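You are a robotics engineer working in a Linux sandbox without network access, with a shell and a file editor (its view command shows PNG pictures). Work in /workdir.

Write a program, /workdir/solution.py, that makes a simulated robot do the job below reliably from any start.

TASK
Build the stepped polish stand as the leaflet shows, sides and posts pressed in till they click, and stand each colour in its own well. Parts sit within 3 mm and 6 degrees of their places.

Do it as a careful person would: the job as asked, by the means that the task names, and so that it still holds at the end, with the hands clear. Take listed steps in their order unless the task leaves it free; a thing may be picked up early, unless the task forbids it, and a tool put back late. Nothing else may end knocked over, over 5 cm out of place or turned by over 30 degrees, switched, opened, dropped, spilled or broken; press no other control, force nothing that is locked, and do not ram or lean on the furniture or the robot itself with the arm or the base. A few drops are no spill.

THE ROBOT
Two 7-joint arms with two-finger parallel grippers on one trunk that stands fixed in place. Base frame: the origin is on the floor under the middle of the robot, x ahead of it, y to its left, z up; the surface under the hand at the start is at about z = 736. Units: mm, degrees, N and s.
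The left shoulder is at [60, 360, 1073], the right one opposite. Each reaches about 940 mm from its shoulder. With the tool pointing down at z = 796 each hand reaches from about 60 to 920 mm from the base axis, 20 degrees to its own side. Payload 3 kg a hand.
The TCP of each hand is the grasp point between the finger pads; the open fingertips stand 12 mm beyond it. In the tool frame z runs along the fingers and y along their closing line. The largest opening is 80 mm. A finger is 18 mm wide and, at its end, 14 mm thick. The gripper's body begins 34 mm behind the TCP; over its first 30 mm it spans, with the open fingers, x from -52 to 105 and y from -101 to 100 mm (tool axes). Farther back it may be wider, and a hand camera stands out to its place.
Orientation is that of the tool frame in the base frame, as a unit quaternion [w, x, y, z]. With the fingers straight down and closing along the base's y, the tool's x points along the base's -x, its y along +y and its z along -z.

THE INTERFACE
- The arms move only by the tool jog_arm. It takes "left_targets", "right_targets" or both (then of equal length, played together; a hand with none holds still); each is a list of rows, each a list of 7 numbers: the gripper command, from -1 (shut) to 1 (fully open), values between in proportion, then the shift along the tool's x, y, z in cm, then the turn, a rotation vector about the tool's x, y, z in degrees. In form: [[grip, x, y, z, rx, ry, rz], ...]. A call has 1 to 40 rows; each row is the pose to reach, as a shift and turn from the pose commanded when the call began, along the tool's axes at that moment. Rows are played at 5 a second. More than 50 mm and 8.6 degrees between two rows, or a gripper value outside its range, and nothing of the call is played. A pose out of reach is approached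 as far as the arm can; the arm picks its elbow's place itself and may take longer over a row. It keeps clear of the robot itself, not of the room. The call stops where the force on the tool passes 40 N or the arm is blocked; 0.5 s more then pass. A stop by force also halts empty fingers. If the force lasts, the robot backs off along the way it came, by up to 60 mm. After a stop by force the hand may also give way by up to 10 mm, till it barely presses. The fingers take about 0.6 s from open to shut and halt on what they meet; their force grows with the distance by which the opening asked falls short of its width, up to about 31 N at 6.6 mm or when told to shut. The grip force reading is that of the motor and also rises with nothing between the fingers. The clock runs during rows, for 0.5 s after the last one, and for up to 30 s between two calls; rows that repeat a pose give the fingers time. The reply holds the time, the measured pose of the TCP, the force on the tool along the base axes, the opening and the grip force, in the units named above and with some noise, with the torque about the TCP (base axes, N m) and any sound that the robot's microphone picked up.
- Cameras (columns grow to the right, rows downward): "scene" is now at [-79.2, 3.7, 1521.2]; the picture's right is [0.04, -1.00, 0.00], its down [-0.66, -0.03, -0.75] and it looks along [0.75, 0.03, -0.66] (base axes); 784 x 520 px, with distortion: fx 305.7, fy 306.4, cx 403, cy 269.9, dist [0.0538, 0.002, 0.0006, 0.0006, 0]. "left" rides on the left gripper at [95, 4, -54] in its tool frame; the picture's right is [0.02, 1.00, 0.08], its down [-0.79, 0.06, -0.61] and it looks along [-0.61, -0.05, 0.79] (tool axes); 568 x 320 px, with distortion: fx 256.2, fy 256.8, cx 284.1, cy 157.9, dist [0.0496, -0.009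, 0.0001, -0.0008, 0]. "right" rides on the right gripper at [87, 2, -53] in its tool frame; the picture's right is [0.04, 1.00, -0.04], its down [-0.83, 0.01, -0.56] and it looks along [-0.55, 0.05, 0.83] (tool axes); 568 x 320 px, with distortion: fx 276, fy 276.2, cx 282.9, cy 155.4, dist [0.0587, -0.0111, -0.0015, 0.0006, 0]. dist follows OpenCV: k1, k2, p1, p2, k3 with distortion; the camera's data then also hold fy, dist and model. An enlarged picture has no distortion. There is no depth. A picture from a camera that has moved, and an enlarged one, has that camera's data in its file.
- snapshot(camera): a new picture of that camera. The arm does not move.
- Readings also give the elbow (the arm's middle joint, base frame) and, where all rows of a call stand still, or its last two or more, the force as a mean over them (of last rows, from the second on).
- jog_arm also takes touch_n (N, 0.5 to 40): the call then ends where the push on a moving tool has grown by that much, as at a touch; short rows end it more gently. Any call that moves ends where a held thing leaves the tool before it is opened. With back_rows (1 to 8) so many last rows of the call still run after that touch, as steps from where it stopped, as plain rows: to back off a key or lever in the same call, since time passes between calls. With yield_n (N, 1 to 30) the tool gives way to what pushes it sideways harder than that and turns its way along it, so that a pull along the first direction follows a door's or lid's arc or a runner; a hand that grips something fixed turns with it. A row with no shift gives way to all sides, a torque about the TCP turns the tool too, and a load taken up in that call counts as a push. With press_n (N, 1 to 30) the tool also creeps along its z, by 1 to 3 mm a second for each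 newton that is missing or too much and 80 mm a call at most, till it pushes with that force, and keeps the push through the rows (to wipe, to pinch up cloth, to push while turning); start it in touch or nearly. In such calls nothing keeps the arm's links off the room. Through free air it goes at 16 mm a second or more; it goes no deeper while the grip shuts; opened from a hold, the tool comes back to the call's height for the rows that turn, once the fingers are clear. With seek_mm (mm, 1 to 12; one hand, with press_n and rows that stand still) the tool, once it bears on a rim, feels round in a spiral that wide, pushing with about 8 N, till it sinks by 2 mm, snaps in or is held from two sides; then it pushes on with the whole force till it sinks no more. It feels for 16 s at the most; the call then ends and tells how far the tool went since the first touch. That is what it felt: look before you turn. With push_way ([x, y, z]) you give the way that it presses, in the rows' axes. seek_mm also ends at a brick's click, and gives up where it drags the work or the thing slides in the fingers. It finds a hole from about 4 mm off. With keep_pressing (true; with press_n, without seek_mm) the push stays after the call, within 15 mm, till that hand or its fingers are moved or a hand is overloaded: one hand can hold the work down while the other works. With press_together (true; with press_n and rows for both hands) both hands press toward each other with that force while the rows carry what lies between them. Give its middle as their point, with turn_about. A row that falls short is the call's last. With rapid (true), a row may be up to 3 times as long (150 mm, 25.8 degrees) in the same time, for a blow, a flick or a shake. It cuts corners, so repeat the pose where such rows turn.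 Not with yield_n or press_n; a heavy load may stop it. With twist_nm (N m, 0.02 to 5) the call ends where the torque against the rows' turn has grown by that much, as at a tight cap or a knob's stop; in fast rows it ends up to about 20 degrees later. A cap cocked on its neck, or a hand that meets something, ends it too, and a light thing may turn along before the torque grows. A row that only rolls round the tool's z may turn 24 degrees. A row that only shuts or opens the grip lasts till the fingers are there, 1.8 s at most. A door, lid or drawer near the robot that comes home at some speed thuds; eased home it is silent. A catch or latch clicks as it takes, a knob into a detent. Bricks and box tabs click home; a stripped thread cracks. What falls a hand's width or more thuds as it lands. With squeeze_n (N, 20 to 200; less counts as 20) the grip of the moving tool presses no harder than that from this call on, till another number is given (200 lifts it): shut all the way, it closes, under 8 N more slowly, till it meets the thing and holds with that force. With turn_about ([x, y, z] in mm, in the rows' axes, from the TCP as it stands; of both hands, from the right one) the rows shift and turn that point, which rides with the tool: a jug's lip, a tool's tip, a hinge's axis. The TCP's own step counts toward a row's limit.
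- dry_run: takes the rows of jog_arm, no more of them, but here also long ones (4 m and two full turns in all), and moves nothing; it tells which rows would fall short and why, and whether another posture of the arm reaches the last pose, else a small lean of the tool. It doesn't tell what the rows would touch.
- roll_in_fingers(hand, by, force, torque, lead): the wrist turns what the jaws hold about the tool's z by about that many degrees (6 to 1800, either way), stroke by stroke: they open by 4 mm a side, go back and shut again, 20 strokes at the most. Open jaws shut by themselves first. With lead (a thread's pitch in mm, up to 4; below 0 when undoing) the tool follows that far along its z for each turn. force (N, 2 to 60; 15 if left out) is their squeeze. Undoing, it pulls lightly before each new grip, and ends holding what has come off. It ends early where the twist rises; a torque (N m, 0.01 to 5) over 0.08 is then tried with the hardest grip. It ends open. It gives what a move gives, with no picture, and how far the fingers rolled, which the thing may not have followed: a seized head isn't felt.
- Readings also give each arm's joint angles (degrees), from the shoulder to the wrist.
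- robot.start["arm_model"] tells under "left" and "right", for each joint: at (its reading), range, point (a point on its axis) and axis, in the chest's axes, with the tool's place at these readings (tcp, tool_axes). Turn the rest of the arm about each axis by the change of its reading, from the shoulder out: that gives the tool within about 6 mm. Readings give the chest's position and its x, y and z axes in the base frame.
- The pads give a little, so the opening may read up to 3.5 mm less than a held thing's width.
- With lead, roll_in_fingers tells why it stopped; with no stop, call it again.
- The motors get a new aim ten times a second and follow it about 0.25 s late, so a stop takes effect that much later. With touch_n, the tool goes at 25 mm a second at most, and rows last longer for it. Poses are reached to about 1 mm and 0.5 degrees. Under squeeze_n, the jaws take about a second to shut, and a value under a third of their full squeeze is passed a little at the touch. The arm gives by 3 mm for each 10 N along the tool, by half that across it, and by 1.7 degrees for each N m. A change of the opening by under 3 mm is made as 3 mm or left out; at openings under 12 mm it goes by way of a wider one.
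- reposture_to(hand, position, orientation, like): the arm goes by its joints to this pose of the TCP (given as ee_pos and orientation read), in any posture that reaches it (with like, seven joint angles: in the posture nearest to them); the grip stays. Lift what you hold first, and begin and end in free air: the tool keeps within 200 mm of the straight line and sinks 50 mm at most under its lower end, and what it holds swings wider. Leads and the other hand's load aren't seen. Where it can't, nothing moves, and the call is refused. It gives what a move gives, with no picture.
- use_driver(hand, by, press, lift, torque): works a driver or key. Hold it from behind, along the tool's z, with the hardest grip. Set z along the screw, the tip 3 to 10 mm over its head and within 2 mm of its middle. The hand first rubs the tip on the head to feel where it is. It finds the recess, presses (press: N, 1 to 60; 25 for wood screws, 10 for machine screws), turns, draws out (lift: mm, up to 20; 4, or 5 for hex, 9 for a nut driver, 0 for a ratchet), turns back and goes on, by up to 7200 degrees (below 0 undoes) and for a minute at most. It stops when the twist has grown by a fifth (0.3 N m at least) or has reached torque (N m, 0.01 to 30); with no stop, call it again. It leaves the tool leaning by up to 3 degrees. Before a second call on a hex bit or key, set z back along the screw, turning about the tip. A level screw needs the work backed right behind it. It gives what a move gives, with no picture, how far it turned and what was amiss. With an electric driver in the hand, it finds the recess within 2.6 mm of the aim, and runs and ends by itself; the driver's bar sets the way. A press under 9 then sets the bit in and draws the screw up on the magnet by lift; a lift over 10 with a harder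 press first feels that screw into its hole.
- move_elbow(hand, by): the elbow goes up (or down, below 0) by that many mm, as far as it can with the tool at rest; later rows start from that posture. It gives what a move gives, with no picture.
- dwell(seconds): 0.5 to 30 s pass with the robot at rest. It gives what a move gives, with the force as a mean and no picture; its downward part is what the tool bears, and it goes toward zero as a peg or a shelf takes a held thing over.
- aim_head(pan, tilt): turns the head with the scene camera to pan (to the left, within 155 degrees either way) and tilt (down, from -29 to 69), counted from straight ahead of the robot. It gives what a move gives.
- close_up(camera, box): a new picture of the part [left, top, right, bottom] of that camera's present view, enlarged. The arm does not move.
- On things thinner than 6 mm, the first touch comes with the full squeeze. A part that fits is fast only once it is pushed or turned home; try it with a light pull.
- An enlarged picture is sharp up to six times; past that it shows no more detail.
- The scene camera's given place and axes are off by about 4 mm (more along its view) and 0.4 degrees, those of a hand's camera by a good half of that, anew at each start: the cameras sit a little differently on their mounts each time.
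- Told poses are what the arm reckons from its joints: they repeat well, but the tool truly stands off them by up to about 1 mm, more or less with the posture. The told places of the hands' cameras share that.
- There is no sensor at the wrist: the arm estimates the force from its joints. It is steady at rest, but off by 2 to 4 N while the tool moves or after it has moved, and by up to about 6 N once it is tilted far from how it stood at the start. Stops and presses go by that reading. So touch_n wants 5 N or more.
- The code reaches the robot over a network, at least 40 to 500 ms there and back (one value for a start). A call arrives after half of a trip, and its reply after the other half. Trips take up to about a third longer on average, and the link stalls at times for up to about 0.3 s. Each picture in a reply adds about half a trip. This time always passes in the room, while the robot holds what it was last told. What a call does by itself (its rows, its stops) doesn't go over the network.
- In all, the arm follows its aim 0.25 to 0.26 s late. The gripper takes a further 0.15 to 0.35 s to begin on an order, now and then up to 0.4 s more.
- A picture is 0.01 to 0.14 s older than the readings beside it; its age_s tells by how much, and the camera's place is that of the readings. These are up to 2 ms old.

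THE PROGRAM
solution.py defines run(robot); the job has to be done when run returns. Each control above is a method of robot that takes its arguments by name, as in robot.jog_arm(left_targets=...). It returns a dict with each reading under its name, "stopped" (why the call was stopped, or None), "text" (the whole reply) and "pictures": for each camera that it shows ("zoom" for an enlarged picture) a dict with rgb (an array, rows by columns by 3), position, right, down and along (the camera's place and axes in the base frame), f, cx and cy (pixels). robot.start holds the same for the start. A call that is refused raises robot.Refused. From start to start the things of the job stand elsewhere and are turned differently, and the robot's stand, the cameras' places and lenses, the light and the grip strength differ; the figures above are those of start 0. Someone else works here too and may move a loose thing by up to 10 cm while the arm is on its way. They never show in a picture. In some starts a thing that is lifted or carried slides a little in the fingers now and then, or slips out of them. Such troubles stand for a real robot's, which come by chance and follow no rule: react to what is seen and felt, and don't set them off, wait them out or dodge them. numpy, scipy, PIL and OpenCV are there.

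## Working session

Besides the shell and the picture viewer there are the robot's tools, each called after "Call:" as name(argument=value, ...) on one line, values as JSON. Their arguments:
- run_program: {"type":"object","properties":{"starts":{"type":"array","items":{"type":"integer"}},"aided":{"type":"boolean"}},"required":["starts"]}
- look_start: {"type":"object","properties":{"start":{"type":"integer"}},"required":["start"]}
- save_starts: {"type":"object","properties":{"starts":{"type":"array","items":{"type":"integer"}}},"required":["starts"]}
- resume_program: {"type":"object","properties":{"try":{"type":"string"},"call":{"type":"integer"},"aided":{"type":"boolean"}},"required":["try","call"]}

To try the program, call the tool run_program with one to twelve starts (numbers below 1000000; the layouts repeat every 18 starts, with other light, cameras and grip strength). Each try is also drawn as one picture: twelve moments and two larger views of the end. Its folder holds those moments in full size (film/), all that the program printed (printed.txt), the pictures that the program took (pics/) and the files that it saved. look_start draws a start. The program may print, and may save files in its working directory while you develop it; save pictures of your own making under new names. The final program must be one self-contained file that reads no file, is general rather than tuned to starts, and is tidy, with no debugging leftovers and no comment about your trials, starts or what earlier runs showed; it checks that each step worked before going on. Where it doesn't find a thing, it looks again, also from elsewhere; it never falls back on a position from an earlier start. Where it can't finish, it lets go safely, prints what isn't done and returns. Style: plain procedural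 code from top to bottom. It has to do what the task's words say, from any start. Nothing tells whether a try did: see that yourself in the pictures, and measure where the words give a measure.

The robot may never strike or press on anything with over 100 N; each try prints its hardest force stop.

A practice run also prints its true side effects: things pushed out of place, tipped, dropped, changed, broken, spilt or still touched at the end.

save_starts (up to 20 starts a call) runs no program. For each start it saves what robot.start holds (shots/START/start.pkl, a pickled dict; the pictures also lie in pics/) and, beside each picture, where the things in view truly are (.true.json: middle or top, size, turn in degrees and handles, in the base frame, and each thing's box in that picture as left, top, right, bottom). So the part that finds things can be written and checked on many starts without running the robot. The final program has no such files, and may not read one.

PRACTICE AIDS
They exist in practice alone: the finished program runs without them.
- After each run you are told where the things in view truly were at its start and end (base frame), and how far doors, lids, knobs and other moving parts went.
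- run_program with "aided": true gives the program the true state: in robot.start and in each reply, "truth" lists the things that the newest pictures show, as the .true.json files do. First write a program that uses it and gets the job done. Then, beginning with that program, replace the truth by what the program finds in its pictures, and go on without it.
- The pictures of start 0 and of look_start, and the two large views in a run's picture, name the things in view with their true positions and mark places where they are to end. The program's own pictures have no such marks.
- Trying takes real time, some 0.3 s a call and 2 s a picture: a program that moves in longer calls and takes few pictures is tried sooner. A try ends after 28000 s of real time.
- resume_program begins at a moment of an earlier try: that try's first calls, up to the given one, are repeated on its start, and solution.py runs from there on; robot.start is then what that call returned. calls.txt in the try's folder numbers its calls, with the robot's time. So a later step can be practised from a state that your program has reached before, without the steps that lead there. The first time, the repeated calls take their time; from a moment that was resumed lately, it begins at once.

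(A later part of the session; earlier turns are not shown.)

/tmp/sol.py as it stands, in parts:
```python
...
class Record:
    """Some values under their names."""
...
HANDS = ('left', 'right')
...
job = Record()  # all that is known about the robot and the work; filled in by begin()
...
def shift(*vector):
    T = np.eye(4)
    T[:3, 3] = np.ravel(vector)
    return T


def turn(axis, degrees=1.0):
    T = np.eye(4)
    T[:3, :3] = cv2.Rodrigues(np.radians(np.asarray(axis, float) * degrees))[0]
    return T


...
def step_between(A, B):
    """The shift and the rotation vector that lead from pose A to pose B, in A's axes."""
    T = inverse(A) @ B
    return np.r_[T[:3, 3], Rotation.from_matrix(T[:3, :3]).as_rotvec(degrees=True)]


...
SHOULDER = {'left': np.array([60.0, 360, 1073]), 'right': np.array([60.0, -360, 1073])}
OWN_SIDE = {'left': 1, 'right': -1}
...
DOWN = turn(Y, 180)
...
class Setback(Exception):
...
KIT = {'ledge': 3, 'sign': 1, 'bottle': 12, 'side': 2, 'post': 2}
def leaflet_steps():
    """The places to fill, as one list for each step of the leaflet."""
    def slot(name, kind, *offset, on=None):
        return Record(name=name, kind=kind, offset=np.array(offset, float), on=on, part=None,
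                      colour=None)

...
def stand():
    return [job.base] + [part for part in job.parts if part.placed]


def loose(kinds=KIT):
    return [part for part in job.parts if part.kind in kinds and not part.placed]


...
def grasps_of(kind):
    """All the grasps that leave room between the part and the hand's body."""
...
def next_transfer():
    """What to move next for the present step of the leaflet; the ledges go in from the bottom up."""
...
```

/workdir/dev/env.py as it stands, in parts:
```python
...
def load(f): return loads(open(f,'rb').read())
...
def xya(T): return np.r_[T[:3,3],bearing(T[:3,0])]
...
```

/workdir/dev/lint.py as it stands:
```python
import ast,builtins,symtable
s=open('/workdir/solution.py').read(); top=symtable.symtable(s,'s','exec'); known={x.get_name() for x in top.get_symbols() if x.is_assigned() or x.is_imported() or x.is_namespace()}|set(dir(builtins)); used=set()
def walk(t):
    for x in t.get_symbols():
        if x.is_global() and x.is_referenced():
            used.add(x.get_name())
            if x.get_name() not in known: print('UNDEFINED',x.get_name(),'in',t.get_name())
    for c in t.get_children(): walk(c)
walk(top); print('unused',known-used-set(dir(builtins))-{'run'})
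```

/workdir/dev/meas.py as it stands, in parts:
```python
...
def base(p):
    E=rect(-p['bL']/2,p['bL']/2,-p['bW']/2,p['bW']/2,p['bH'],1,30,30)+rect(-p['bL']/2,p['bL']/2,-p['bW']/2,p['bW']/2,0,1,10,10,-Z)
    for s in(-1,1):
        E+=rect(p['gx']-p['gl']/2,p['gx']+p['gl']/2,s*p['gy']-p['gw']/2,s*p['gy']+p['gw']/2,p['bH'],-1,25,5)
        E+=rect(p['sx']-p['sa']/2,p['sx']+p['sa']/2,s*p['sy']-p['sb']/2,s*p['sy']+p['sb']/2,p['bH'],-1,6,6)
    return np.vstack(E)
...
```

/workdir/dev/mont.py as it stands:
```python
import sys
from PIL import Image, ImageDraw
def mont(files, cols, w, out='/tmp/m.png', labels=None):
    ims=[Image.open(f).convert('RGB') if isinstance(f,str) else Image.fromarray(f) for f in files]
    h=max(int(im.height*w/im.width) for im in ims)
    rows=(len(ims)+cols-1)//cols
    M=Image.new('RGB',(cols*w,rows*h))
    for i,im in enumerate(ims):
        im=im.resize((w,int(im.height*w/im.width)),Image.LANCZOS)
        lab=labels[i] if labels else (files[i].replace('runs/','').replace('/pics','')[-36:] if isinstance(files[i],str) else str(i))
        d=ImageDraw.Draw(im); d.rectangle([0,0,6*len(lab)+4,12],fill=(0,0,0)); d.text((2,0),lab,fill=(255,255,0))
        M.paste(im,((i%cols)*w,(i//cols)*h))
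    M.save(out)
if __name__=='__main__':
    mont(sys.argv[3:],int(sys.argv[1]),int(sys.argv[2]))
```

```bash
cd /workdir/dev; cat src/b_vision.py
```

```text
# ---------------------------------------------------------------- pictures

DIRECTIONS = 12  # bins for the direction of an edge in a picture


def camera_pose(picture):
    T = shift(picture['position'])
    axes = np.c_[picture['right'], picture['down'], picture['along']]
    T[:3, :3] = Rotation.from_matrix(axes).as_matrix()
    return T


def tool_pose(hand):
    w, x, y, z = job.reply[hand + '_orientation']
    T = shift(job.reply[hand + '_ee_pos'] + job.offset[hand])
    T[:3, :3] = Rotation.from_quat([x, y, z, w]).as_matrix()
    return T


def finger_gap(hand):
    return job.reply[hand + '_finger_gap']


def make_view(camera, picture):
    rgb = np.asarray(picture['rgb'], np.float32)
    hands = [(tool_pose(h), hand_boxes(h, finger_gap(h))[:6 if h == camera else None]) for h in HANDS]
    return Record(camera=camera, rgb=rgb, image=cv2.GaussianBlur(rgb, (0, 0), 0.9),
                  T=shift(job.offset[camera]) @ camera_pose(picture) @ job.correction[camera],
                  focal=(picture['f'], picture.get('fy', picture['f'])),
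                  centre=(picture['cx'] - 0.5, picture['cy'] - 0.5), dist=picture.get('dist'),
                  size=np.array(rgb.shape[1::-1]), hands=hands, edge_distance=None)


def project(view, points):
    """The pixels of points; those behind the camera land far outside the picture."""
    d = (points - view.T[:3, 3]) @ view.T[:3, :3]
    depth = np.maximum(d[..., 2], 1e-3)
    x, y = np.clip(d[..., 0] / depth, -2, 2), np.clip(d[..., 1] / depth, -2, 2)
    if view.dist is not None:
        k1, k2, p1, p2, k3 = view.dist
        r2 = np.minimum(x * x + y * y, 3)
        gain = 1 + r2 * (k1 + r2 * (k2 + r2 * k3))
        x, y = (x * gain + 2 * p1 * x * y + p2 * (r2 + 2 * x * x),
                y * gain + p1 * (r2 + 2 * y * y) + 2 * p2 * x * y)
    return np.stack([x, y], -1) * view.focal + view.centre


def in_picture(view, pixels, border=3):
    return ((pixels > border) & (pixels < view.size - 1 - border)).all(-1)


def cells(view, pixels):
    """Row and column indices for pixels."""
    index = np.clip(np.rint(pixels), 0, view.size - 1).astype(int)
    return index[..., 1], index[..., 0]


def snapshot(camera):
    return make_view(camera, job.robot.snapshot(camera=camera)['pictures'][camera])


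def close_up(wide, points):
    """A new picture of that part of an unenlarged view in which the points lie."""
    pixels = np.clip(project(wide, points), 0, wide.size)
    low, high = pixels.min(0), pixels.max(0)
    half = np.clip(((high - low) / wide.size).max(), 1 / 6, 1) * wide.size / 2
    middle = np.clip((low + high) / 2, half, wide.size - half)
    box = np.rint(np.r_[middle - half, middle + half]).astype(int).tolist()
    reply = job.robot.close_up(camera=wide.camera, box=box)
    return make_view(wide.camera, reply['pictures']['zoom'])


def balanced(view):
    """The picture without its colour cast, which is judged by its greyer pixels."""
    pixels = view.rgb[::4, ::4].reshape(-1, 3) + 1
    pixels = pixels[pixels.mean(1) > np.percentile(pixels.mean(1), 20) - 1]
    cast = np.ones(3)
    for _ in range(3):
        tinge = np.log(pixels / cast).std(1)
        grey = pixels[tinge <= np.percentile(tinge, 40)]
        cast = np.median(grey / grey.mean(1, keepdims=True), 0)
    return cv2.GaussianBlur((view.rgb / cast).astype(np.float32), (0, 0), 0.8)


def tint_mask(view, tint):
    """The pixels of that tint; 'odd' ones are those that differ from their surroundings."""
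    if tint == 'odd':
        around = cv2.medianBlur(np.uint8(view.rgb), 75)
        return abs(np.log((view.image + 10) / (around + 10.0))).max(-1) > 0.16
    hue, saturation, value = cv2.split(cv2.cvtColor(balanced(view), cv2.COLOR_RGB2HSV))
    middle, width = {'wood': (36, 22), 'pink': (335, 24)}[tint]
    return (abs(wrapped(hue - middle)) < width) & (saturation > 0.24) & (value > 18)


def edge_distance(view):
    """For each direction, every pixel's distance to the nearest edge that runs that way."""
    if view.edge_distance is None:
        lifted = np.sqrt((view.image + 8) * 255)
        gx, gy = (cv2.Sobel(lifted, cv2.CV_32F, *order) for order in ((1, 0), (0, 1)))
        channel = (gx * gx + gy * gy).argmax(2)[..., None]
        gx, gy = (np.take_along_axis(g, channel, 2)[..., 0] for g in (gx, gy))
        least = max(14, 3 * np.percentile(np.hypot(gx, gy), 35))
        edges = cv2.Canny(gx.astype(np.int16), gy.astype(np.int16), least, 1.5 * least,
                          L2gradient=True) > 0
        direction = np.degrees(np.arctan2(gx, -gy))
        maps = []
        for k in range(DIRECTIONS):
            alike = abs(wrapped(2 * direction - 360 * k / DIRECTIONS)) < 400 / DIRECTIONS
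            maps.append(cv2.distanceTransform(np.uint8(~(edges & alike)), cv2.DIST_L2, 3))
        view.edge_distance = np.array(maps)
    return view.edge_distance


# ---------------------------------------------------------------- matching shapes to pictures

def outline(kind, poses, view, every=1):
    """The edge samples of a shape at each pose: points, directions, and which face the camera."""
    edges, size = SHAPES[kind].edges[::every], size_of(kind)
    R, origin = poses[:, :3, :3], poses[:, None, :3, 3]
    sight = unit((view.T[:3, 3] - origin) @ R - edges[:, :3] * size)
    points = (edges[:, :3] + edges[:, 12:] * unit(np.cross(edges[:, 3:6], sight))) * size
    facing = np.maximum((sight * edges[:, 6:9]).sum(-1), (sight * edges[:, 9:12]).sum(-1)) > 0.06
    facing = (facing | (edges[:, 12] != 0)) & (abs((sight * edges[:, 3:6]).sum(-1)) < 0.99)
    back = R.transpose(0, 2, 1)
    return points @ back + origin, edges[:, 3:6] @ back, facing


def hidden(points, view, part):
    """Which of a part's points lie behind a hand, another part or the part itself."""
    blocks = view.hands + [(p.T, boxes_of(p.kind)) for p in job.parts
                           if p is not part and not p.kind == part.kind == 'base']
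    if part.kind == 'side':
        blocks.append((part.T, boxes_of('side') + [[0.4], [-0.4]]))
    result = np.zeros(len(points), bool)
    for T, boxes in blocks:
        eye = apply(inverse(T), view.T[:3, 3])
        rays = apply(inverse(T), points) - eye + 1e-9
        reach = (boxes[:, :, None] - eye) / rays
        enter, leave = reach.min(1).max(-1), reach.max(1).min(-1)
        short = 1 - 2 / np.linalg.norm(rays, axis=1)
        result |= ((enter < leave) & (enter > 0) & (enter < short)).any(0)
    return result


def likeness(kind, poses, view, slack, every=1):
    """For each pose, the share of the shape's edges that the picture has within slack mm."""
    result = []
    for batch in np.array_split(poses, len(poses) // 1500 + 1):
        points, along, facing = outline(kind, batch, view, every)
        pixels = project(view, points)
        run = project(view, points + along) - pixels
        way = np.rint(np.arctan2(run[..., 1], run[..., 0]) * DIRECTIONS / np.pi).astype(int)
        off = edge_distance(view)[(way % DIRECTIONS, *cells(view, pixels))]
        allowed = 1.5 + slack * view.focal[0] / np.linalg.norm(points - view.T[:3, 3], axis=-1)
        match = np.where(in_picture(view, pixels), np.clip(1 - (off / allowed) ** 2, 0, 1), 0.3)
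        result.append((match * facing).sum(1) / np.maximum(facing.sum(1), 1))
    return np.concatenate(result)


def measure(part, view, reach):
    """How far the picture's edges lie from the part's visible edge samples, across them.

    Gives the samples, the directions across, the offsets in mm (nan where the picture has no
    edge within reach) and the size of a pixel at each sample.
    """
    points, along, facing = (a[0] for a in outline(part.kind, part.T[None], view))
    seen = facing & in_picture(view, project(view, points))
    seen[seen] = ~hidden(points[seen], view, part)
    points, along = points[seen], along[seen]
    across = unit(np.cross(along, points - view.T[:3, 3]))
    pixel = (points - view.T[:3, 3]) @ view.T[:3, 2] / view.focal[0]
    if not len(points):
        return points, across, pixel, pixel
    width = np.maximum(reach / pixel, 2)[:, None]
    steps = np.arange(-int(width.max()) - 2, int(width.max()) + 2.1, 0.5)
    probes = points[:, None] + (across * pixel[:, None])[:, None] * steps[:, None]
    profile = 0
    for side in (-1, 0, 1):
        at = project(view, probes + side * (along * pixel[:, None])[:, None]).astype(np.float32)
        profile += cv2.remap(view.image, at, None, cv2.INTER_CUBIC, None, cv2.BORDER_REPLICATE) / 3
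    profile *= np.sqrt(64 / (abs(profile).mean(1, keepdims=True) + 8))
    slope = np.linalg.norm(profile[:, 2:] - profile[:, :-2], axis=2)
    before, here, after, steps = slope[:, :-2], slope[:, 1:-1], slope[:, 2:], steps[2:-2]
    peaks = (here > before) & (here >= after) & (here > 3) & (abs(steps) <= width)
    merit = peaks * np.sqrt(here) * np.exp(-(steps / width) ** 2)
    best = np.arange(len(points)), merit.argmax(1)
    bend = np.minimum(before[best] - 2 * here[best] + after[best], -1e-6)
    offset = (steps[best[1]] + 0.25 * (before[best] - after[best]) / bend) * pixel
    return points, across, np.where(peaks.any(1), offset, np.nan), pixel


def weighted_edges(part, view, reach):
    """The edges that were found, each weighted by how sharp and how credible it is."""
    points, across, offset, pixel = measure(part, view, reach)
    weight = 1 / np.hypot(1.2 * pixel, 0.3) / np.hypot(1, offset / np.hypot(0.5 * pixel, reach / 4))
    found = np.isfinite(offset)
    return points[found], (across * weight[:, None])[found], (offset * weight)[found]


def step_effect(frame, points, across):
    """How a step in that frame moves the points across their edges."""
    moments = np.radians(np.cross(points - frame[:3, 3], across))
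    return np.c_[across @ frame[:3, :3], moments @ frame[:3, :3]]


def edges_confirmed(parts, views, blind=0 * Z):
    """How many of the parts' edge samples the pictures confirm, and how many they could show.

    A sample counts the less, the more its edge lies across the blind direction.
    """
    hits = shown = 0
    for part, view in itertools.product(parts, views):
        _, across, offset, pixel = measure(part, view, 0.8)
        weight = np.sqrt(1.001 - (across @ blind) ** 2)
        hits += weight[abs(np.nan_to_num(offset, nan=9)) < np.hypot(0.8 * pixel, 0.4)].sum()
        shown += weight.sum()
    return hits, shown


def support(parts, views, blind=0 * Z):
    hits, shown = edges_confirmed(parts, views, blind)
    return hits / (shown + 4)


def refuted(parts, views, share=0.5):
    """Whether clearly less than that share of the parts' visible edges is in the pictures."""
    hits, shown = edges_confirmed(parts, views)
    return hits + 4 < share * shown


def fit(parts, views, frame, spread, reaches=(3, 2, 1.2, 0.8, 0.8)):
    """Move the parts as one until their edges lie on those of the pictures; gives the support.

    spread tells how far they may well be off, as a step in the given frame.
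    """
    starts, step, spread = [part.T for part in parts], np.zeros(6), np.array(spread, float)
    for reach in reaches:
        A, b = [np.eye(6)], [-step]
        for part, view in itertools.product(parts, views):
            points, across, offset = weighted_edges(part, view, reach)
            A.append(step_effect(frame, points, across) * spread)
            b.append(offset)
        step += np.linalg.lstsq(np.vstack(A), np.concatenate(b), rcond=None)[0]
        for part, start in zip(parts, starts):
            part.T = frame @ from_step(step * spread) @ inverse(frame) @ start
    return support(parts, views)


def fit_on_mat(parts, views, reaches=(3, 2, 1.2, 0.8, 0.8), rise=0.0):
    middle = points_of(parts[0].kind, parts[0].T).mean(0)
    return fit(parts, views, shift(middle), (3, 3, rise, 0, 0, 5), reaches)


def carry_along(parts, T):
    """Give the first of the parts that pose; the others go with it."""
    change = T @ inverse(parts[0].T)
    for part in parts:
        part.T = change @ part.T


def refit(parts, views, rise=0.0):
    """Fit known parts anew, as one; they may stand some millimetres off. Gives the support."""
    kind, known, results = parts[0].kind, parts[0].T, []
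    near = shifted(known, (7.5, 7.5, 0), 1.5)
    others = (T for view in views if in_picture(view, project(view, points_of(kind, known))).any()
              for T in best_poses(kind, near, view, 1.2, 3))
    for start in itertools.chain([known], others):
        carry_along(parts, start)
        score = fit_on_mat(parts, views, rise=rise)
        results.append((score - 0.01 * apart(known, parts[0].T)[0], parts[0].T))
        if score > 0.85:
            break
    score, T = max(results, key=lambda result: result[0])
    carry_along(parts, T)
    return score


def is_gone(part, views):
    """Whether a loose part has left its place; the head's camera follows a small, clear shift."""
    known = part.T
    score, gone = refit([part], views), refuted([part], views)
    if views[0].camera in HANDS or score < 0.7 or apart(known, part.T)[0] < 2.5:
        part.T = known
    if gone or part.T is not known: note('   weak' if gone else '   follow', part.kind, known[:3, 3], score, (part.T - known)[:3, 3])
    return gone


def shifted(T, spans, spacing):
    """The pose, shifted to all points of a grid that spans so far each way."""
    offsets = grid(*(np.arange(-span, span + 0.1, spacing) for span in spans))
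    poses = np.tile(T, (len(offsets), 1, 1))
    poses[:, :3, 3] += offsets
    return poses


def adjust(parts, sights):
    """Refine the stand's pose, the kit's size and the errors of cameras and arms, all at once.

    parts are those of the stand, the base first. A sight holds a view, the parts that it shows,
    and the shift that it alone needs to match them, with that shift's spread. job.doubt is the
    covariance of all the values, and is carried on from one call to the next.
    """
    base, count = parts[0], len(job.doubt)
    spread = block_diag(np.linalg.cholesky(job.doubt), *(np.diag(s.spread) for s in sights))
    total = np.concatenate([np.zeros(count)] + [s.shift / s.spread for s in sights])
    for sight in sights:
        sight.view.T = shift(sight.shift) @ sight.view.T
    for reach in (1.5, 1.5, 1.2, 0.8, 0.8):
        A, b = [np.eye(len(total))], [-total]
        for i, sight in enumerate(sights):
            edges = [weighted_edges(part, sight.view, reach) for part in sight.parts]
            points, across, offset = map(np.concatenate, zip(*edges))
            c, rows = 7 + 9 * CAMERAS.index(sight.view.camera), np.zeros((len(points), len(total)))
            if sight.parts[0] is base:
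                rows[:, :6] = step_effect(base.T, points, across)
                rows[:, 6] = ((points - base.T[:3, 3]) * across).sum(1)
                rows[:, c + 6:c + 9] = -across
            rows[:, c:c + 6] = -step_effect(sight.view.T, points, across)
            rows[:, count + 3 * i:count + 3 * i + 3] = -across
            A.append(rows @ spread)
            b.append(offset)
        A = np.vstack(A)
        step = np.linalg.solve(A.T @ A, A.T @ np.concatenate(b))
        total += step
        step = spread @ step
        carry_along(parts, base.T @ from_step(step[:6]))
        job.scale *= 1 + step[6]
        for part in parts:
            part.T = shift(step[6] * (part.T - base.T)[:3, 3]) @ part.T
        errors = dict(zip(CAMERAS, step[7:count].reshape(-1, 9)))
        for camera, error in errors.items():
            job.correction[camera] = job.correction[camera] @ from_step(error[:6])
            job.offset[camera] = job.offset[camera] + error[6:]
            if camera in HANDS:
                job.aim[camera] = shift(error[6:]) @ job.aim[camera]
        for sight, own in zip(sights, step[count:].reshape(-1, 3)):
            error, sight.shift = errors[sight.view.camera], sight.shift + own
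            sight.view.T = shift(own + error[6:]) @ sight.view.T @ from_step(error[:6])
    job.doubt = (spread @ np.linalg.solve(A.T @ A, spread.T))[:count, :count]


def first_sight(part, view, spacing, spans, spread):
    """A sight of a part that may lie so far from where the view is thought to show it."""
    near = shifted(part.T, spans, spacing)
    seen = new_part(part.kind, best_poses(part.kind, near, view, spacing, 1)[0])
    fit([seen], [view], seen.T, (4, 4, 4, 0, 0, 1), (0.75 * spacing, 1.5, 1, 0.8))
    return Record(parts=[part], view=view, shift=(part.T - seen.T)[:3, 3], spread=[spread] * 3)


def calibrate(base, views):
    """Calibrate on views of the base; a hand's camera is also matched to its own finger pads."""
    head = [4, 4, 9, 0.6, 0.6, 0.6, 0.01, 0.01, 0.01]
    hand = [2.2, 2.2, 3.5, 0.25, 0.25, 0.25, 0.6, 0.6, 0.6]
    job.doubt = np.diag(np.square([50, 50, 30, 0.001, 0.001, 10, 0.05] + head + hand + hand))
    sights = [first_sight(base, view, 5, (75, 75, 25), 0.3) for view in views]
    for view in views:
        if view.camera in HANDS:
            mount = job.mount[view.camera] @ job.correction[view.camera]
            in_tool = Record(**dict(vars(view), T=mount, hands=[]))
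            sights.append(first_sight(new_part('pads', np.eye(4)), in_tool, 1.3, (9, 9, 9), 0.3))
    adjust([base], sights)
    return min(support([base], [view]) for view in views)


# ---------------------------------------------------------------- finding parts on the mat

CELL = 6
SPACE = np.arange(-270, 250, CELL), np.arange(-540, 540, CELL), np.arange(-8, 200, CELL)
TURNS = {'side': 30000, 'post': 6000, 'sign': 30000, 'ledge': 15000, 'bottle': 300}


def tinted_poses(kind, view, spots, rests):
    """The poses, of all rests at all spots, at which the picture has the part's tint."""
    tint, poses = SHAPES[kind].tint, []
    core = SHAPES[kind].core * size_of(kind) if tint != 'odd' else ()
    mask = tint and tint_mask(view, tint)
    for rest in rests:
        left, misses = spots, np.zeros(len(spots))
        for point in core:
            pixels = project(view, left + apply(rest, point))
            misses = misses + ~(mask[cells(view, pixels)] & in_picture(view, pixels))
            left, misses = left[misses <= len(core) / 4], misses[misses <= len(core) / 4]
        batch = np.tile(rest, (len(left), 1, 1))
        batch[:, :3, 3] += left
        poses.append(batch)
    return np.concatenate(poses)


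def best_poses(kind, poses, view, slack, count):
    """The poses that match the picture best."""
    every = max(1, len(SHAPES[kind].edges) // 45)
    if len(poses) > 3000:
        poses = poses[np.argsort(-likeness(kind, poses, view, slack, every))[:3000]]
    return distinct(poses[np.argsort(-likeness(kind, poses, view, slack))], 2 * slack, count)


def overlaps(part):
    points = points_of(part.kind, part.T)
    return any(gap_to(boxes_of(other.kind), apply(inverse(other.T), points)) < -3.5
               or gap_to(boxes_of(other.kind), apply(inverse(other.T), points.mean(0)[None])) < 2
               for other in job.parts if other is not part)


def free_spots(xs, ys):
    """A grid of places on the table or the base, given in the mat's frame, that no part covers."""
    spots = apply(job.mat, grid(xs, ys, [0]))
    for part in job.parts:
        if part is job.base:
            spots[covered(part, spots + 4 * Z)] += BASE_TOP * job.scale * Z
        else:
            spots = spots[~covered(part, spots + 4 * Z)]
    return spots


def upright_guesses(kind, views):
    """Likely places for parts of that kind that stand on the table or the base."""
    spacing = 2.5 if kind in ('bottle', 'post') else 3.5
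    spots = free_spots(np.arange(-270, 220, spacing), np.arange(-520, 520, spacing))
    step = min(15, np.degrees(8 / np.ptp(SHAPES[kind].points[:, :2])))
    span = 180 if kind == 'sign' else 360 / SYMMETRY[kind]  # its two faces look alike
    rests = [turn(Z, yaw) for yaw in np.arange(0, span, step) + bearing(job.mat[:3, 0]) - 90]
    for view in views[:7]:
        shown = spots[in_picture(view, project(view, spots + 30 * Z))]
        shown = shown[np.linalg.norm(shown - view.T[:3, 3], axis=1) < 2.3 * view.focal[0]]
        poses = tinted_poses(kind, view, shown, rests)
        for T in best_poses(kind, poses, view, spacing, 10 + 2 * missing(kind)):
            guess = new_part(kind, T)
            if not overlaps(guess) and fit_on_mat([guess], views) > 0.3:
                yield guess


def tinted_points(kind, points, views):
    """Which points show a kind's tint in most of the views that can see them."""
    yes, no, against = np.zeros(len(points)), np.zeros(len(points)), []
    for view in views:
        pixels = project(view, points)
        tinted = tint_mask(view, SHAPES[kind].tint)[cells(view, pixels)]
        yes += in_picture(view, pixels) & tinted
        against.append(in_picture(view, pixels) & ~tinted)
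    for view, plain in zip(views, against):
        no[plain & (yes > 2)] += ~hidden(points[plain & (yes > 2)], view, job.base)
    return (yes > 2) & (yes > 2.4 * no)


def likely_space(kind, views):
    """Maps of the space over the table: where a missing part may be, and where it may rest."""
    points, size = apply(job.mat, grid(*SPACE)), [len(axis) for axis in SPACE]
    solid = np.any([covered(part, points) for part in job.parts], 0).reshape(size)
    solid[:, :, 0] = True
    tinted = tinted_points(kind, points, views).reshape(size)
    if kind == 'sign':  # its band is too slight to fill the cells
        tinted = distance_transform_edt(~tinted) < 1.5
    (leaflet,) = (part for part in job.parts if part.kind == 'leaflet')
    in_front = apply(inverse(leaflet.T), points)[:, 0].reshape(size) < (-25 if kind == 'bottle' else -5)
    return tinted & in_front & ~solid, CELL * distance_transform_edt(~solid) < 45


def poses_within(kind, space, low, random):
    """Poses, turned any way, that have a shape's core in that space and its lowest point low."""
    margin, found = 240 // CELL, []
    space, low = np.pad(space, margin), np.flatnonzero(np.pad(space & low, margin))
    turns = Rotation.from_quat(random.normal(size=(TURNS[kind], 4))).as_matrix()
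    cores = SHAPES[kind].core * size_of(kind) @ turns.transpose(0, 2, 1)
    lowest = cores[np.arange(len(turns)), cores[..., 2].argmin(1)]
    for k, steps in enumerate(np.rint((cores - lowest[:, None]) / CELL).astype(int) @ space.strides):
        left, misses = low, 0
        for step in steps:
            misses = misses + ~space.take(left + step)
            left, misses = left[misses <= len(steps) / 6], misses[misses <= len(steps) / 6]
        found.append(left * len(turns) + k)
    note('   cells', len(low), 'poses', sum(map(len, found)))
    index, k = np.divmod(random.permutation(np.concatenate(found))[:500000], len(turns))
    poses = np.tile(np.eye(4), (len(k), 1, 1))
    poses[:, :3, :3] = turns[k]
    poses[:, :3, 3] = CELL * (np.c_[np.unravel_index(index, space.shape)] - margin) - lowest[k]
    return job.mat @ shift([axis[0] for axis in SPACE]) @ poses


def fallen_guesses(kind, views):
    """Likely poses for parts of that kind that lie or lean in any way."""
    random = np.random.default_rng(int(job.reply['time_s']))
    poses = poses_within(kind, *likely_space(kind, views), random)
    for samples, keep in ((14, 15000), (50, 3000)):
        poses = poses[np.argsort(-agreement(kind, poses, views, 5, samples))[:keep]]
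    centre, extent = shift(SHAPES[kind].core.mean(0) * job.scale), SHAPES[kind].points.var(0)
    thin, _, long = np.eye(3)[np.argsort(extent)]
    spread = np.r_[1, 1, 1, np.degrees((extent.sum() - extent) ** -0.5)] / 2
    for T in distinct(poses, 12, 30):
        changes = [turn(long, roll) @ turn(thin, flip) for roll in range(0, 360, 12) for flip in (0, 180)]
        for slack in (4, 4, 3, 3, 2, 2, 1.5):
            near = T @ centre @ np.array(changes) @ inverse(centre)
            T = near[np.argmax(agreement(kind, near, views, slack, 50))]
            changes = [np.eye(4), *map(from_step, random.normal(size=(120, 6)) * spread * slack)]
        guess = new_part(kind, T)
        if fit_freely(guess, views) > 0.3:
            yield guess


def agreement(kind, poses, views, slack, samples):
    """For each pose, its likeness in the views that show it best, judged by so many samples."""
    scores = np.zeros((len(views), len(poses)))
    middles = poses[:, :3] @ np.r_[points_of(kind, np.eye(4)).mean(0), 1]
    for score, view in zip(scores, views):
        shown = in_picture(view, project(view, middles))
        score[shown] = likeness(kind, poses[shown], view, slack, len(SHAPES[kind].edges) // samples)
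    return np.sort(scores, 0)[-4:].mean(0)


def fit_freely(part, views):
    return fit([part], views, shift(points_of(part.kind, part.T).mean(0)), (3, 3, 3, 6, 6, 6))


def turn_aright(part, views):
    """Of a part's poses that have much the same outline, take the one that its details show."""
    centre, found, results = shift(boxes_of(part.kind).mean((0, 1))), part.T, []
    for roll, flip in itertools.product((0, 90), (0, 180)):
        part.T = found @ centre @ turn(Z, roll) @ turn(X, flip) @ inverse(centre)
        fit_freely(part, views)
        hits, shown = edges_confirmed([part], views)
        results.append((hits - 0.5 * shown, part.T))
    note('   aright', part.kind, np.array([r[0] for r in results]))
    part.T = max(results, key=lambda result: result[0])[1]


def find(kind, views, fallen):
    """Add missing parts of that kind to the known ones, the clearest first."""
    guesses = [*upright_guesses(kind, views), *(fallen_guesses(kind, views) if fallen else ())]
    while missing(kind):
        guesses = [guess for guess in guesses if not overlaps(guess)]
        scores = [fit_on_mat([guess], views, (0.8,)) for guess in guesses]
        note('   best', kind, max(scores, default=0)) if fallen or missing(kind) == 1 or max(scores, default=0) < 0.7 else 0
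        if max(scores, default=0) < (0.62 if fallen else 0.65):
            break
        job.parts.append(guesses.pop(int(np.argmax(scores))))
        if fallen:
            turn_aright(job.parts[-1], views)


def covered(part, points):
    local = apply(inverse(part.T), points)
    return np.any([((local > low) & (local < high)).all(1) for low, high in boxes_of(part.kind)], 0)


def distinct(poses, distance, count):
    """The first so many of the poses, no two of them much alike."""
    chosen = []
    while len(poses) and len(chosen) < count:
        chosen.append(poses[0])
        change = abs(poses - poses[0])
        poses = poses[(change[:, :3, 3].max(1) > distance) | (change[:, :3, :3].max((1, 2)) > 0.4)]
    return chosen


def find_base(wide):
    """The base, roughly, and a close picture of it; its height is yet to be measured."""
    spots = grid(np.arange(250, 1000, 8), np.arange(-800, 800, 8), [745])
    spots = spots[abs(np.hypot(spots[:, 0], spots[:, 1]) - 720) < 280]
    poses = tinted_poses('base', wide, spots, [turn(Z, yaw) for yaw in range(-70, 71, 4)])
    for T in best_poses('base', poses, wide, 8, 2):
        view = close_up(wide, apply(T, grid((-135, 135), (-160, 160), [10])))
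        near = grid(*[np.arange(-15, 16, 3)] * 2, [0], [0], [0], np.arange(-6, 7, 2))
        near = np.array([T @ from_step(step) for step in near])
        results = []
        for job.scale in np.arange(0.89, 1.08, 0.015):
            base = new_part('base', best_poses('base', near, view, 3, 1)[0])
            results.append((fit_on_mat([base], [view]), job.scale, base))
        score, job.scale, base = max(results, key=lambda result: result[0])
        if score > 0.55:
            return base, view
    return None, None


def find_leaflet(view):
    spots = apply(job.mat, grid(np.arange(110, 330, 6), np.arange(-260, 261, 6), [-3]))
    yaw = bearing(job.mat[:3, 0])
    rests = [turn(Z, yaw + off) @ turn(Y, 30) for off in range(-30, 31, 3)]
    poses = best_poses('leaflet', tinted_poses('leaflet', view, spots, rests), view, 6, 4)
    guesses = [new_part('leaflet', T) for T in poses]
    scores = [fit([g], [view], g.T, (8, 8, 1, 0.3, 2, 4), (8, 6, 4, 2, 1.2)) for g in guesses]
    return guesses[int(np.argmax(scores))] if max(scores) > 0.35 else None
```

```bash
cd /workdir/dev; cat exp025.py; cat falls.py; cat build.py; ls jobs; sed -n 6,7p /tmp/a.txt; sed -n 1p /tmp/b.txt
```

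```text
def drop(kind):
    slot = job.rng.choice([s for s in empty(job.slots) if s.kind == kind][:1 if kind == 'ledge' else None])
    for part in job.rng.permutation(loose([kind])):
        plan = choose(direct(part, slot, obstacles(part))) or choose(detours(part, slot, obstacles(part)))
        if plan:
            break
    else:
        return
    hand = plan.grasp.hand
    take_hold(plan)
    move(hand, shift(LIFT * Z) @ job.aim[hand], 5)
    job.way_back = None
    legs = route(hand, job.aim[hand], hover_over(kind, plan.target, plan.target @ plan.put.spin @ job.held.T), finger_gap(hand), obstacles(part), (kind, inverse(job.held.T)))
    poses = [job.aim[hand]]
    for leg in legs:
        for T in leg:
            poses += between(poses[-1], T, 32, 8)
        poses.append(poses[-1])
    k = min(35, int(len(poses) * job.rng.uniform(0.0, 0.9)))
    poses = (poses[1:] + [poses[-1]] * 4)[:k + 4]
    rows = rows_for(hand, poses, 0)
    for row in rows[k:]:
        row[0] = (job.held.width + 10) / 40 - 1
    job.opening[hand] = job.held.width + 10
    job.reply = job.robot.jog_arm(**{hand + '_targets': rows})
    job.aim[hand] = tool_pose(hand) if job.reply['stopped'] else poses[-1]
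    note('DROP', kind, step_between(job.mat, poses[k] @ inverse(job.held.T))[:3], k, len(poses))
    job.dropped.append((kind, poses[k] @ inverse(job.held.T)))
    job.held = None
    job.parts.remove(part)
    job.reply = job.robot.dwell(seconds=2)
    raise_hands()


def photos():
    views = look_from_head()
    job.parts = [part for part in job.parts if part not in loose() or not is_gone(part, views)]
    note('PHOTOS', {kind: missing(kind) for kind in KIT if missing(kind)})
    for hand in HANDS:
        for x, y, roll in ((0, 120, -80), (0, 270, 30), (40, 250, 125), (40, 40, 100)):
            look_at(hand, on_mat(x, y * OWN_SIDE[hand]), roll, 260)


def build():
    raise_hands()
    if job.grasps is None:
        get_bearings()
        survey()
        job.dropped = []
        job.rng = np.random.default_rng(int(job.base.T[0, 3] * 100))
        job.todo = [['sign', 'side', 0, 'side', 'ledge', 0], [2, 'side', 0, 'post', 'sign', 0], [3, 'post', 0, 'post', 'ledge', 0]][int(job.rng.integers(3))]
    while job.todo:
        what = job.todo.pop(0)
        if what == 0:
            photos()
        elif what in KIT:
            drop(what)
        else:
            while len(stand()) < what:
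                transfer(next_transfer())
    park_both()
from env import *
import re
def fall_sets():
    out=[]
    for d in sorted(glob.glob('/workdir/runs/025*')):
        for n in re.findall(r'\[(\d+) \d+s\] PHOTOS',open(d+'/printed.txt').read()): out.append((d.split('/')[-1],int(n)))
    return out+[('024_start21',146)]
def load_set(run,n):
    G=Log(run); k=max(i for i,p in enumerate(G.pics) if p<=n)
    G.restore(min(k+1,len(G.pics)-1)); idx=[k-2,k-1,k]
    for i in range(k+1,min(k+9,len(G.pics))):
        if G.L[G.pics[i]][1]['camera']=='scene': break
        idx.append(i)
    views=[G.view(i) for i in idx]; truth=[t for i in idx for t in G.L[G.pics[i]][2].get('truth',[])]
    return views,truth
def tile(ims,cols,f='/tmp/m.png'):
    h=max(i.shape[0] for i in ims); w=max(i.shape[1] for i in ims); R=-(-len(ims)//cols); M=np.zeros((R*h,cols*w,3),np.uint8)
    for j,im in enumerate(ims): M[j//cols*h:j//cols*h+im.shape[0],j%cols*w:j%cols*w+im.shape[1]]=im
    Image.fromarray(M).save(f)
if __name__=='__main__':
    ims=[]
    for j,(run,n) in enumerate(fall_sets()):
        views,truth=load_set(run,n); print(j,run,n,len(views),{t['name'] for t in truth if 'tester' not in t['name']})
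        for v in (views[2],views[0],views[1]):
            im=cv2.resize(v.rgb.astype(np.uint8),(330,219),interpolation=cv2.INTER_AREA); cv2.putText(im,str(j),(4,16),0,.6,(255,255,0),2); ims.append(im)
    tile(ims,6)
import glob,sys,pickle,base64,zlib
def source(): return ''.join(open(f).read() for f in sorted(glob.glob('/workdir/dev/src/*.py')))
if __name__=='__main__':
    s=source()
    for a in sys.argv[1:]:
        if a.startswith('state='):
            d,n=a[6:].split(':'); L,S=pickle.load(open(f'/workdir/runs/{d}/log.pkl','rb')); k=max(k for k in S if k<=int(n))
            s+=f'''

def restore_state(robot):
    import pickle, base64, zlib, io
    class U(pickle.Unpickler):
        def find_class(s, m, n): return Record if n == 'SimpleNamespace' else super().find_class(m, n)
    vars(job).update(U(io.BytesIO(zlib.decompress(base64.b64decode({base64.b64encode(zlib.compress(S[k]))!r})))).load())
    job.robot = robot; job.reply = robot.dwell(seconds=0.5); job.aim = {{h: tool_pose(h) for h in HANDS}}
    job.grasps = {{kind: grasps_of(kind) for kind in KIT}}
'''
        else: s+='\n\n'+open(f'/workdir/dev/{a}.py').read()
    open('/workdir/solution.py','w').write(s); print(len(s.split('\n')),'lines')
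fall0.pkl
fall1.pkl
fall10.pkl
fall11.pkl
fall12.pkl
fall13.pkl
fall14.pkl
fall15.pkl
fall2.pkl
fall3.pkl
fall4.pkl
fall5.pkl
fall6.pkl
fall7.pkl
fall8.pkl
fall9.pkl
job0.pkl
job1.pkl
job10.pkl
job11.pkl
job12.pkl
job13.pkl
job14.pkl
job15.pkl
job16.pkl
job17.pkl
job2.pkl
job3.pkl
job4.pkl
job5.pkl
job6.pkl
job7.pkl
job8.pkl
job9.pkl
5 ledge 0.42; sign 0; post 0.45; ledge 0.86; ledge [ 244.62  115.56 -163.08 -388.19]; sign 0.78; sign [ 220.61  141.57 -195.1  -194.1 ]; post 0.83; post [270.64 284.14 198.6  222.61]; post 0.79; post [303.65 293.15 255.13 284.14] {}
6 bottle 0.49; post 0.43; bottle 0.49; post 0.82; post [157.08 144.57 184.09 115.06]; bottle 0.51 {'bottle': 1}
7 ledge 0.41; bottle 0.47; post 0.34; ledge 0.96; ledge [ 717.86  206.6  -310.15 -147.07]; bottle 0.5; post 0.81; post [331.67 187.09 251.13 243.12]; post 0.44; bottle 0.48; post 0.79; post [147.57 156.58 113.06 183.59] {'bottle': 1}
```

```bash
cd /workdir/dev; cat > t11.py <<'E'
from env import *
import env
def show(p):
    g=p.grasp
    return f"{p.part.kind[:4]}{'' if p.slot else '=>' if p.heir else '>'}:{g.hand[0]}{p.cost:.1f}"+('' if p.part.kind=='bottle' else f"/w{g.width:.0f}")+(f"[w{p.heir.width:.0f}{'s' if p.heir.seats else ''}]" if p.heir else '')
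def fake_park(h): job.aim[h]=shift(SHOULDER[h]) @ turn(Z, job.pan + 10 * OWN_SIDE[h]) @ shift(490, 0, -10) @ DOWN
env.park=fake_park; env.in_reach=lambda h,P:len(P)<=40
def simulate(N):
    t=time.time(); n=0
    while len(stand())<=N and n<34:
        n+=1; t1=time.time()
        try: p=next_transfer()
        except Setback as e: print('FAIL',e,end=''); break
        print(show(p)+(f'({time.time()-t1:.0f}s)' if time.time()-t1>8 else ''),end=' ',flush=True); p.part.T=p.target; job.aim[p.grasp.hand]=p.way_out@p.target@p.put.spin@p.grasp.T; job.held=None
        if p.heir:
            fake_park(p.grasp.hand); job.aim[p.heir.hand]=p.target@p.heir.T; job.held=Record(**dict(vars(p.heir),part=p.part))
        elif p.part.kind=='bottle' and p.part.colour is None: p.part.colour=np.random.uniform(20,200,3)
        if p.slot: p.slot.part=p.part; p.part.placed=True
    print(f' {time.time()-t:.0f}s',flush=True)
def prep():
    job.tried=[]; job.held=None; job.floor=job.mat[2,3]-9; job.grasps={k:grasps_of(k) for k in KIT}
    for h in HANDS: fake_park(h)
if __name__=='__main__':
  N=int(sys.argv[1])
  for st in sys.argv[2:]:
    if st[0]=='f':
        vars(job).update(load(f"jobs/fall{st[1:]}.pkl")); prep(); print('==',st,[(p.kind,)+tuple(int(v) for v in step_between(job.mat,p.T)[:3])+(round(p.T[2,2],1),) for p in job.new],end=' ')
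    else:
        vars(job).update(load(f"jobs/job{st}.pkl")); prep(); print('==',st,round(xya(job.base.T)[3]),end=' ')
        job.steps=leaflet_steps(); job.slots=sum(job.steps,[])
        rng=np.random.default_rng(int(st)); C=rng.uniform(20,200,(12,3))
        for x,c in zip(job.slots[8:],C): x.colour=c
        for x,c in zip(loose(['bottle']),rng.permutation(C)): x.colour=c
    simulate(N)
E
export OMP_NUM_THREADS=1; python3 lint.py; (timeout 550 python3 t11.py 8 f0 f1 f2 f3 f4 f5 f6 f15 > /tmp/a.txt 2>&1 &  timeout 550 python3 t11.py 8 f7 f8 f9 f10 f11 f12 f13 f14 > /tmp/b.txt 2>&1; wait); cat /tmp/a.txt /tmp/b.txt | sed 's/np.float64//g' | cut -c1-600
```

```text
unused set()
== f0 [('post', 75, -74, 33, (-0.1))] post=>:r7.2/w16[w16s] post:l0.4/w16 post:r1.0/w16 sign:l2.1/w5 ledg:l0.8/w44 ledg:l1.7/w17 ledg:l4.6/w17  8s
== f1 [('ledge', -131, 240, 0, (1.0)), ('post', 68, -57, 19, (1.0)), ('post', 75, -74, 33, (-0.1))] post:l1.0/w16 post>:r7.4/w16 post:r0.9/w16 sign:l2.1/w5 ledg:l0.8/w44 ledg:l1.7/w17 ledg:l4.6/w17  5s
== f2 [('side', 89, -224, 17, (0.0))] bott>:r0.4 side=>:r10.4/w55[w9] side>:l2.3/w9 side:l1.0/w9 post:r4.5/w16 post:r1.1/w16 sign:l2.0/w5 ledg:l0.8/w43 ledg:l1.7/w17 ledg:l5.0/w43  13s
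== f3 [('sign', 81, 267, 4, (0.3)), ('side', 89, -224, 17, (0.0)), ('post', 57, 14, 28, (-0.0))] post=>:l8.6/w16[w16s] post>:r0.2/w16 bott>:r0.4 side=>:r9.7/w55[w46] side>:l1.8/w46 side:r1.3/w9 post:l0.6/w16 post:r1.1/w16 FAIL no way was found to fetch the sign 16s
== f4 [('post', 147, -223, 0, (-0.0))] post:r1.0/w15 FAIL no way was found to fetch the right post 1s
== f5 [('ledge', -128, 148, 26, (-1.0)), ('sign', -152, 41, 6, (-0.2)), ('post', 61, -228, 7, (0.5)), ('post', 147, -223, 0, (-0.0))] post=>:r2.1/w15[w15s](9s) post:l0.8/w15 FAIL no way was found to fetch the right post 9s
== f6 [('post', -33, -292, 7, (-0.0))] post>:r3.0/w16 post:l0.5/w16 post>:r6.3/w16 post:l0.8/w16 sign:l0.9/w5 ledg:l0.8/w43 ledg:l1.7/w17 ledg:l5.0/w43  12s
== f15 [('post', 71, -356, 0, (1.0)), ('post', 78, -48, 19, (1.0)), ('ledge', -119, -1, 0, (1.0))] post:l0.6/w16 post:r3.0/w16 sign:l0.6/w5 ledg:l0.8/w43 ledg:l1.6/w17 ledg:l5.6/w17  6s
== f7 [('ledge', -17, 256, 7, (1.0)), ('post', -116, -101, 7, (0.0)), ('post', -33, -292, 7, (-0.0))] post>:r6.0/w16 post:l0.5/w16 FAIL no way was found to fetch the right post 8s
== f8 [('side', -27, -39, 19, (1.0))] side:r0.8/w9 post:r0.8/w15 post:r0.5/w15 sign:r0.8/w5 ledg:l1.9/w42 ledg:l3.0/w17 ledg:l6.8/w17  7s
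== f9 [('side', -27, -39, 19, (1.0)), ('post', 67, -44, 197, (-1.0))] side>:r1.7/w45 post=>:r7.6/w15[w15s](22s) post>:l0.4/w15 side:r1.0/w9 post:r0.8/w15 post:r0.5/w15 FAIL no way was found to fetch the sign 27s
== f10 [('sign', 66, 212, 0, (1.0)), ('side', -145, -21, 0, (1.0))] side:l0.5/w9 side:r3.0/w9 post:r1.3/w16 post>:r1.5/w16 post:l0.6/w16 sign:l2.0/w5 ledg:l0.9/w43 ledg:l1.7/w17 ledg:l5.0/w43  11s
== f11 [('ledge', -61, 4, 19, (1.0)), ('sign', 66, 212, 0, (1.0)), ('side', -145, -21, 0, (1.0)), ('side', -17, -236, 1, (0.9)), ('bottle', -24, -180, 14, (-0.0))] ledg=>:l9.5/w43[w43](14s) FAIL no way was found to fetch the left side 14s
== f12 [('side', -30, -67, 24, (-0.0))] side=>:r7.8/w26[w9s] side:l1.5/w9 post:r4.2/w16 post:r1.1/w16 sign:r3.5/w5 ledg:l1.0/w43 ledg:l2.1/w17 ledg:l5.0/w17  12s
== f13 [('post', 100, -358, 0, (1.0)), ('sign', -104, 17, 20, (0.1)), ('side', -30, -67, 24, (-0.0))] sign=>:l7.3/w53[w5s](13s) sign>:r0.3/w5 side=>:l8.5/w26[w9s] side:r0.7/w9 post:r4.2/w16 post:r1.1/w16 sign:l4.8/w5 ledg:l1.0/w43 ledg:l2.1/w17 ledg:l5.0/w17  28s
== f14 [('post', 71, -356, 0, (1.0))] post>:r2.3/w16 post:l0.4/w16 post:r3.1/w16 sign:l0.6/w5 ledg:l0.8/w43 ledg:l1.6/w17 ledg:l5.0/w43  13s
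```

```bash
cd /workdir/dev; export OMP_NUM_THREADS=1; python3 build.py debug; python3 lint.py; cp -r src src_026; (nohup python3 t11.py 20 0 1 2 3 4 5 6 7 8 9 10 11 12 13 14 15 16 17 > /tmp/reg.txt 2>&1 &) ; sleep 45; cat /tmp/reg.txt | cut -c1-400
```

```text
2058 lines
unused set()
== 0 2 side:r2.4/w8 side>:r2.4/w44 side:r0.8/w8 post:r2.8/w15 post:r1.1/w15 sign:l2.8/w5 ledg:l0.9/w41 ledg:l1.8/w17 ledg:l5.1/w41 bott:l1.7 bott:l2.2 bott:r2.3 bott:r2.0 bott:r1.1 bott:r1.8 bott:r1.4 bott:r1.3 bott:r0.7 bott:r1.6 bott:r1.4 bott:r1.1  26s
== 1 -12 sign>:r9.8/w5 side:r1.7/w9 side:r2.5/w9 post:r0.7/w15 post:r0.5/w15 sign:r1.6/w5 ledg:l1.4/w43 ledg:l3.1/w17 ledg:l6.9/w17 bott:r2.0 bott:r2.1 
```

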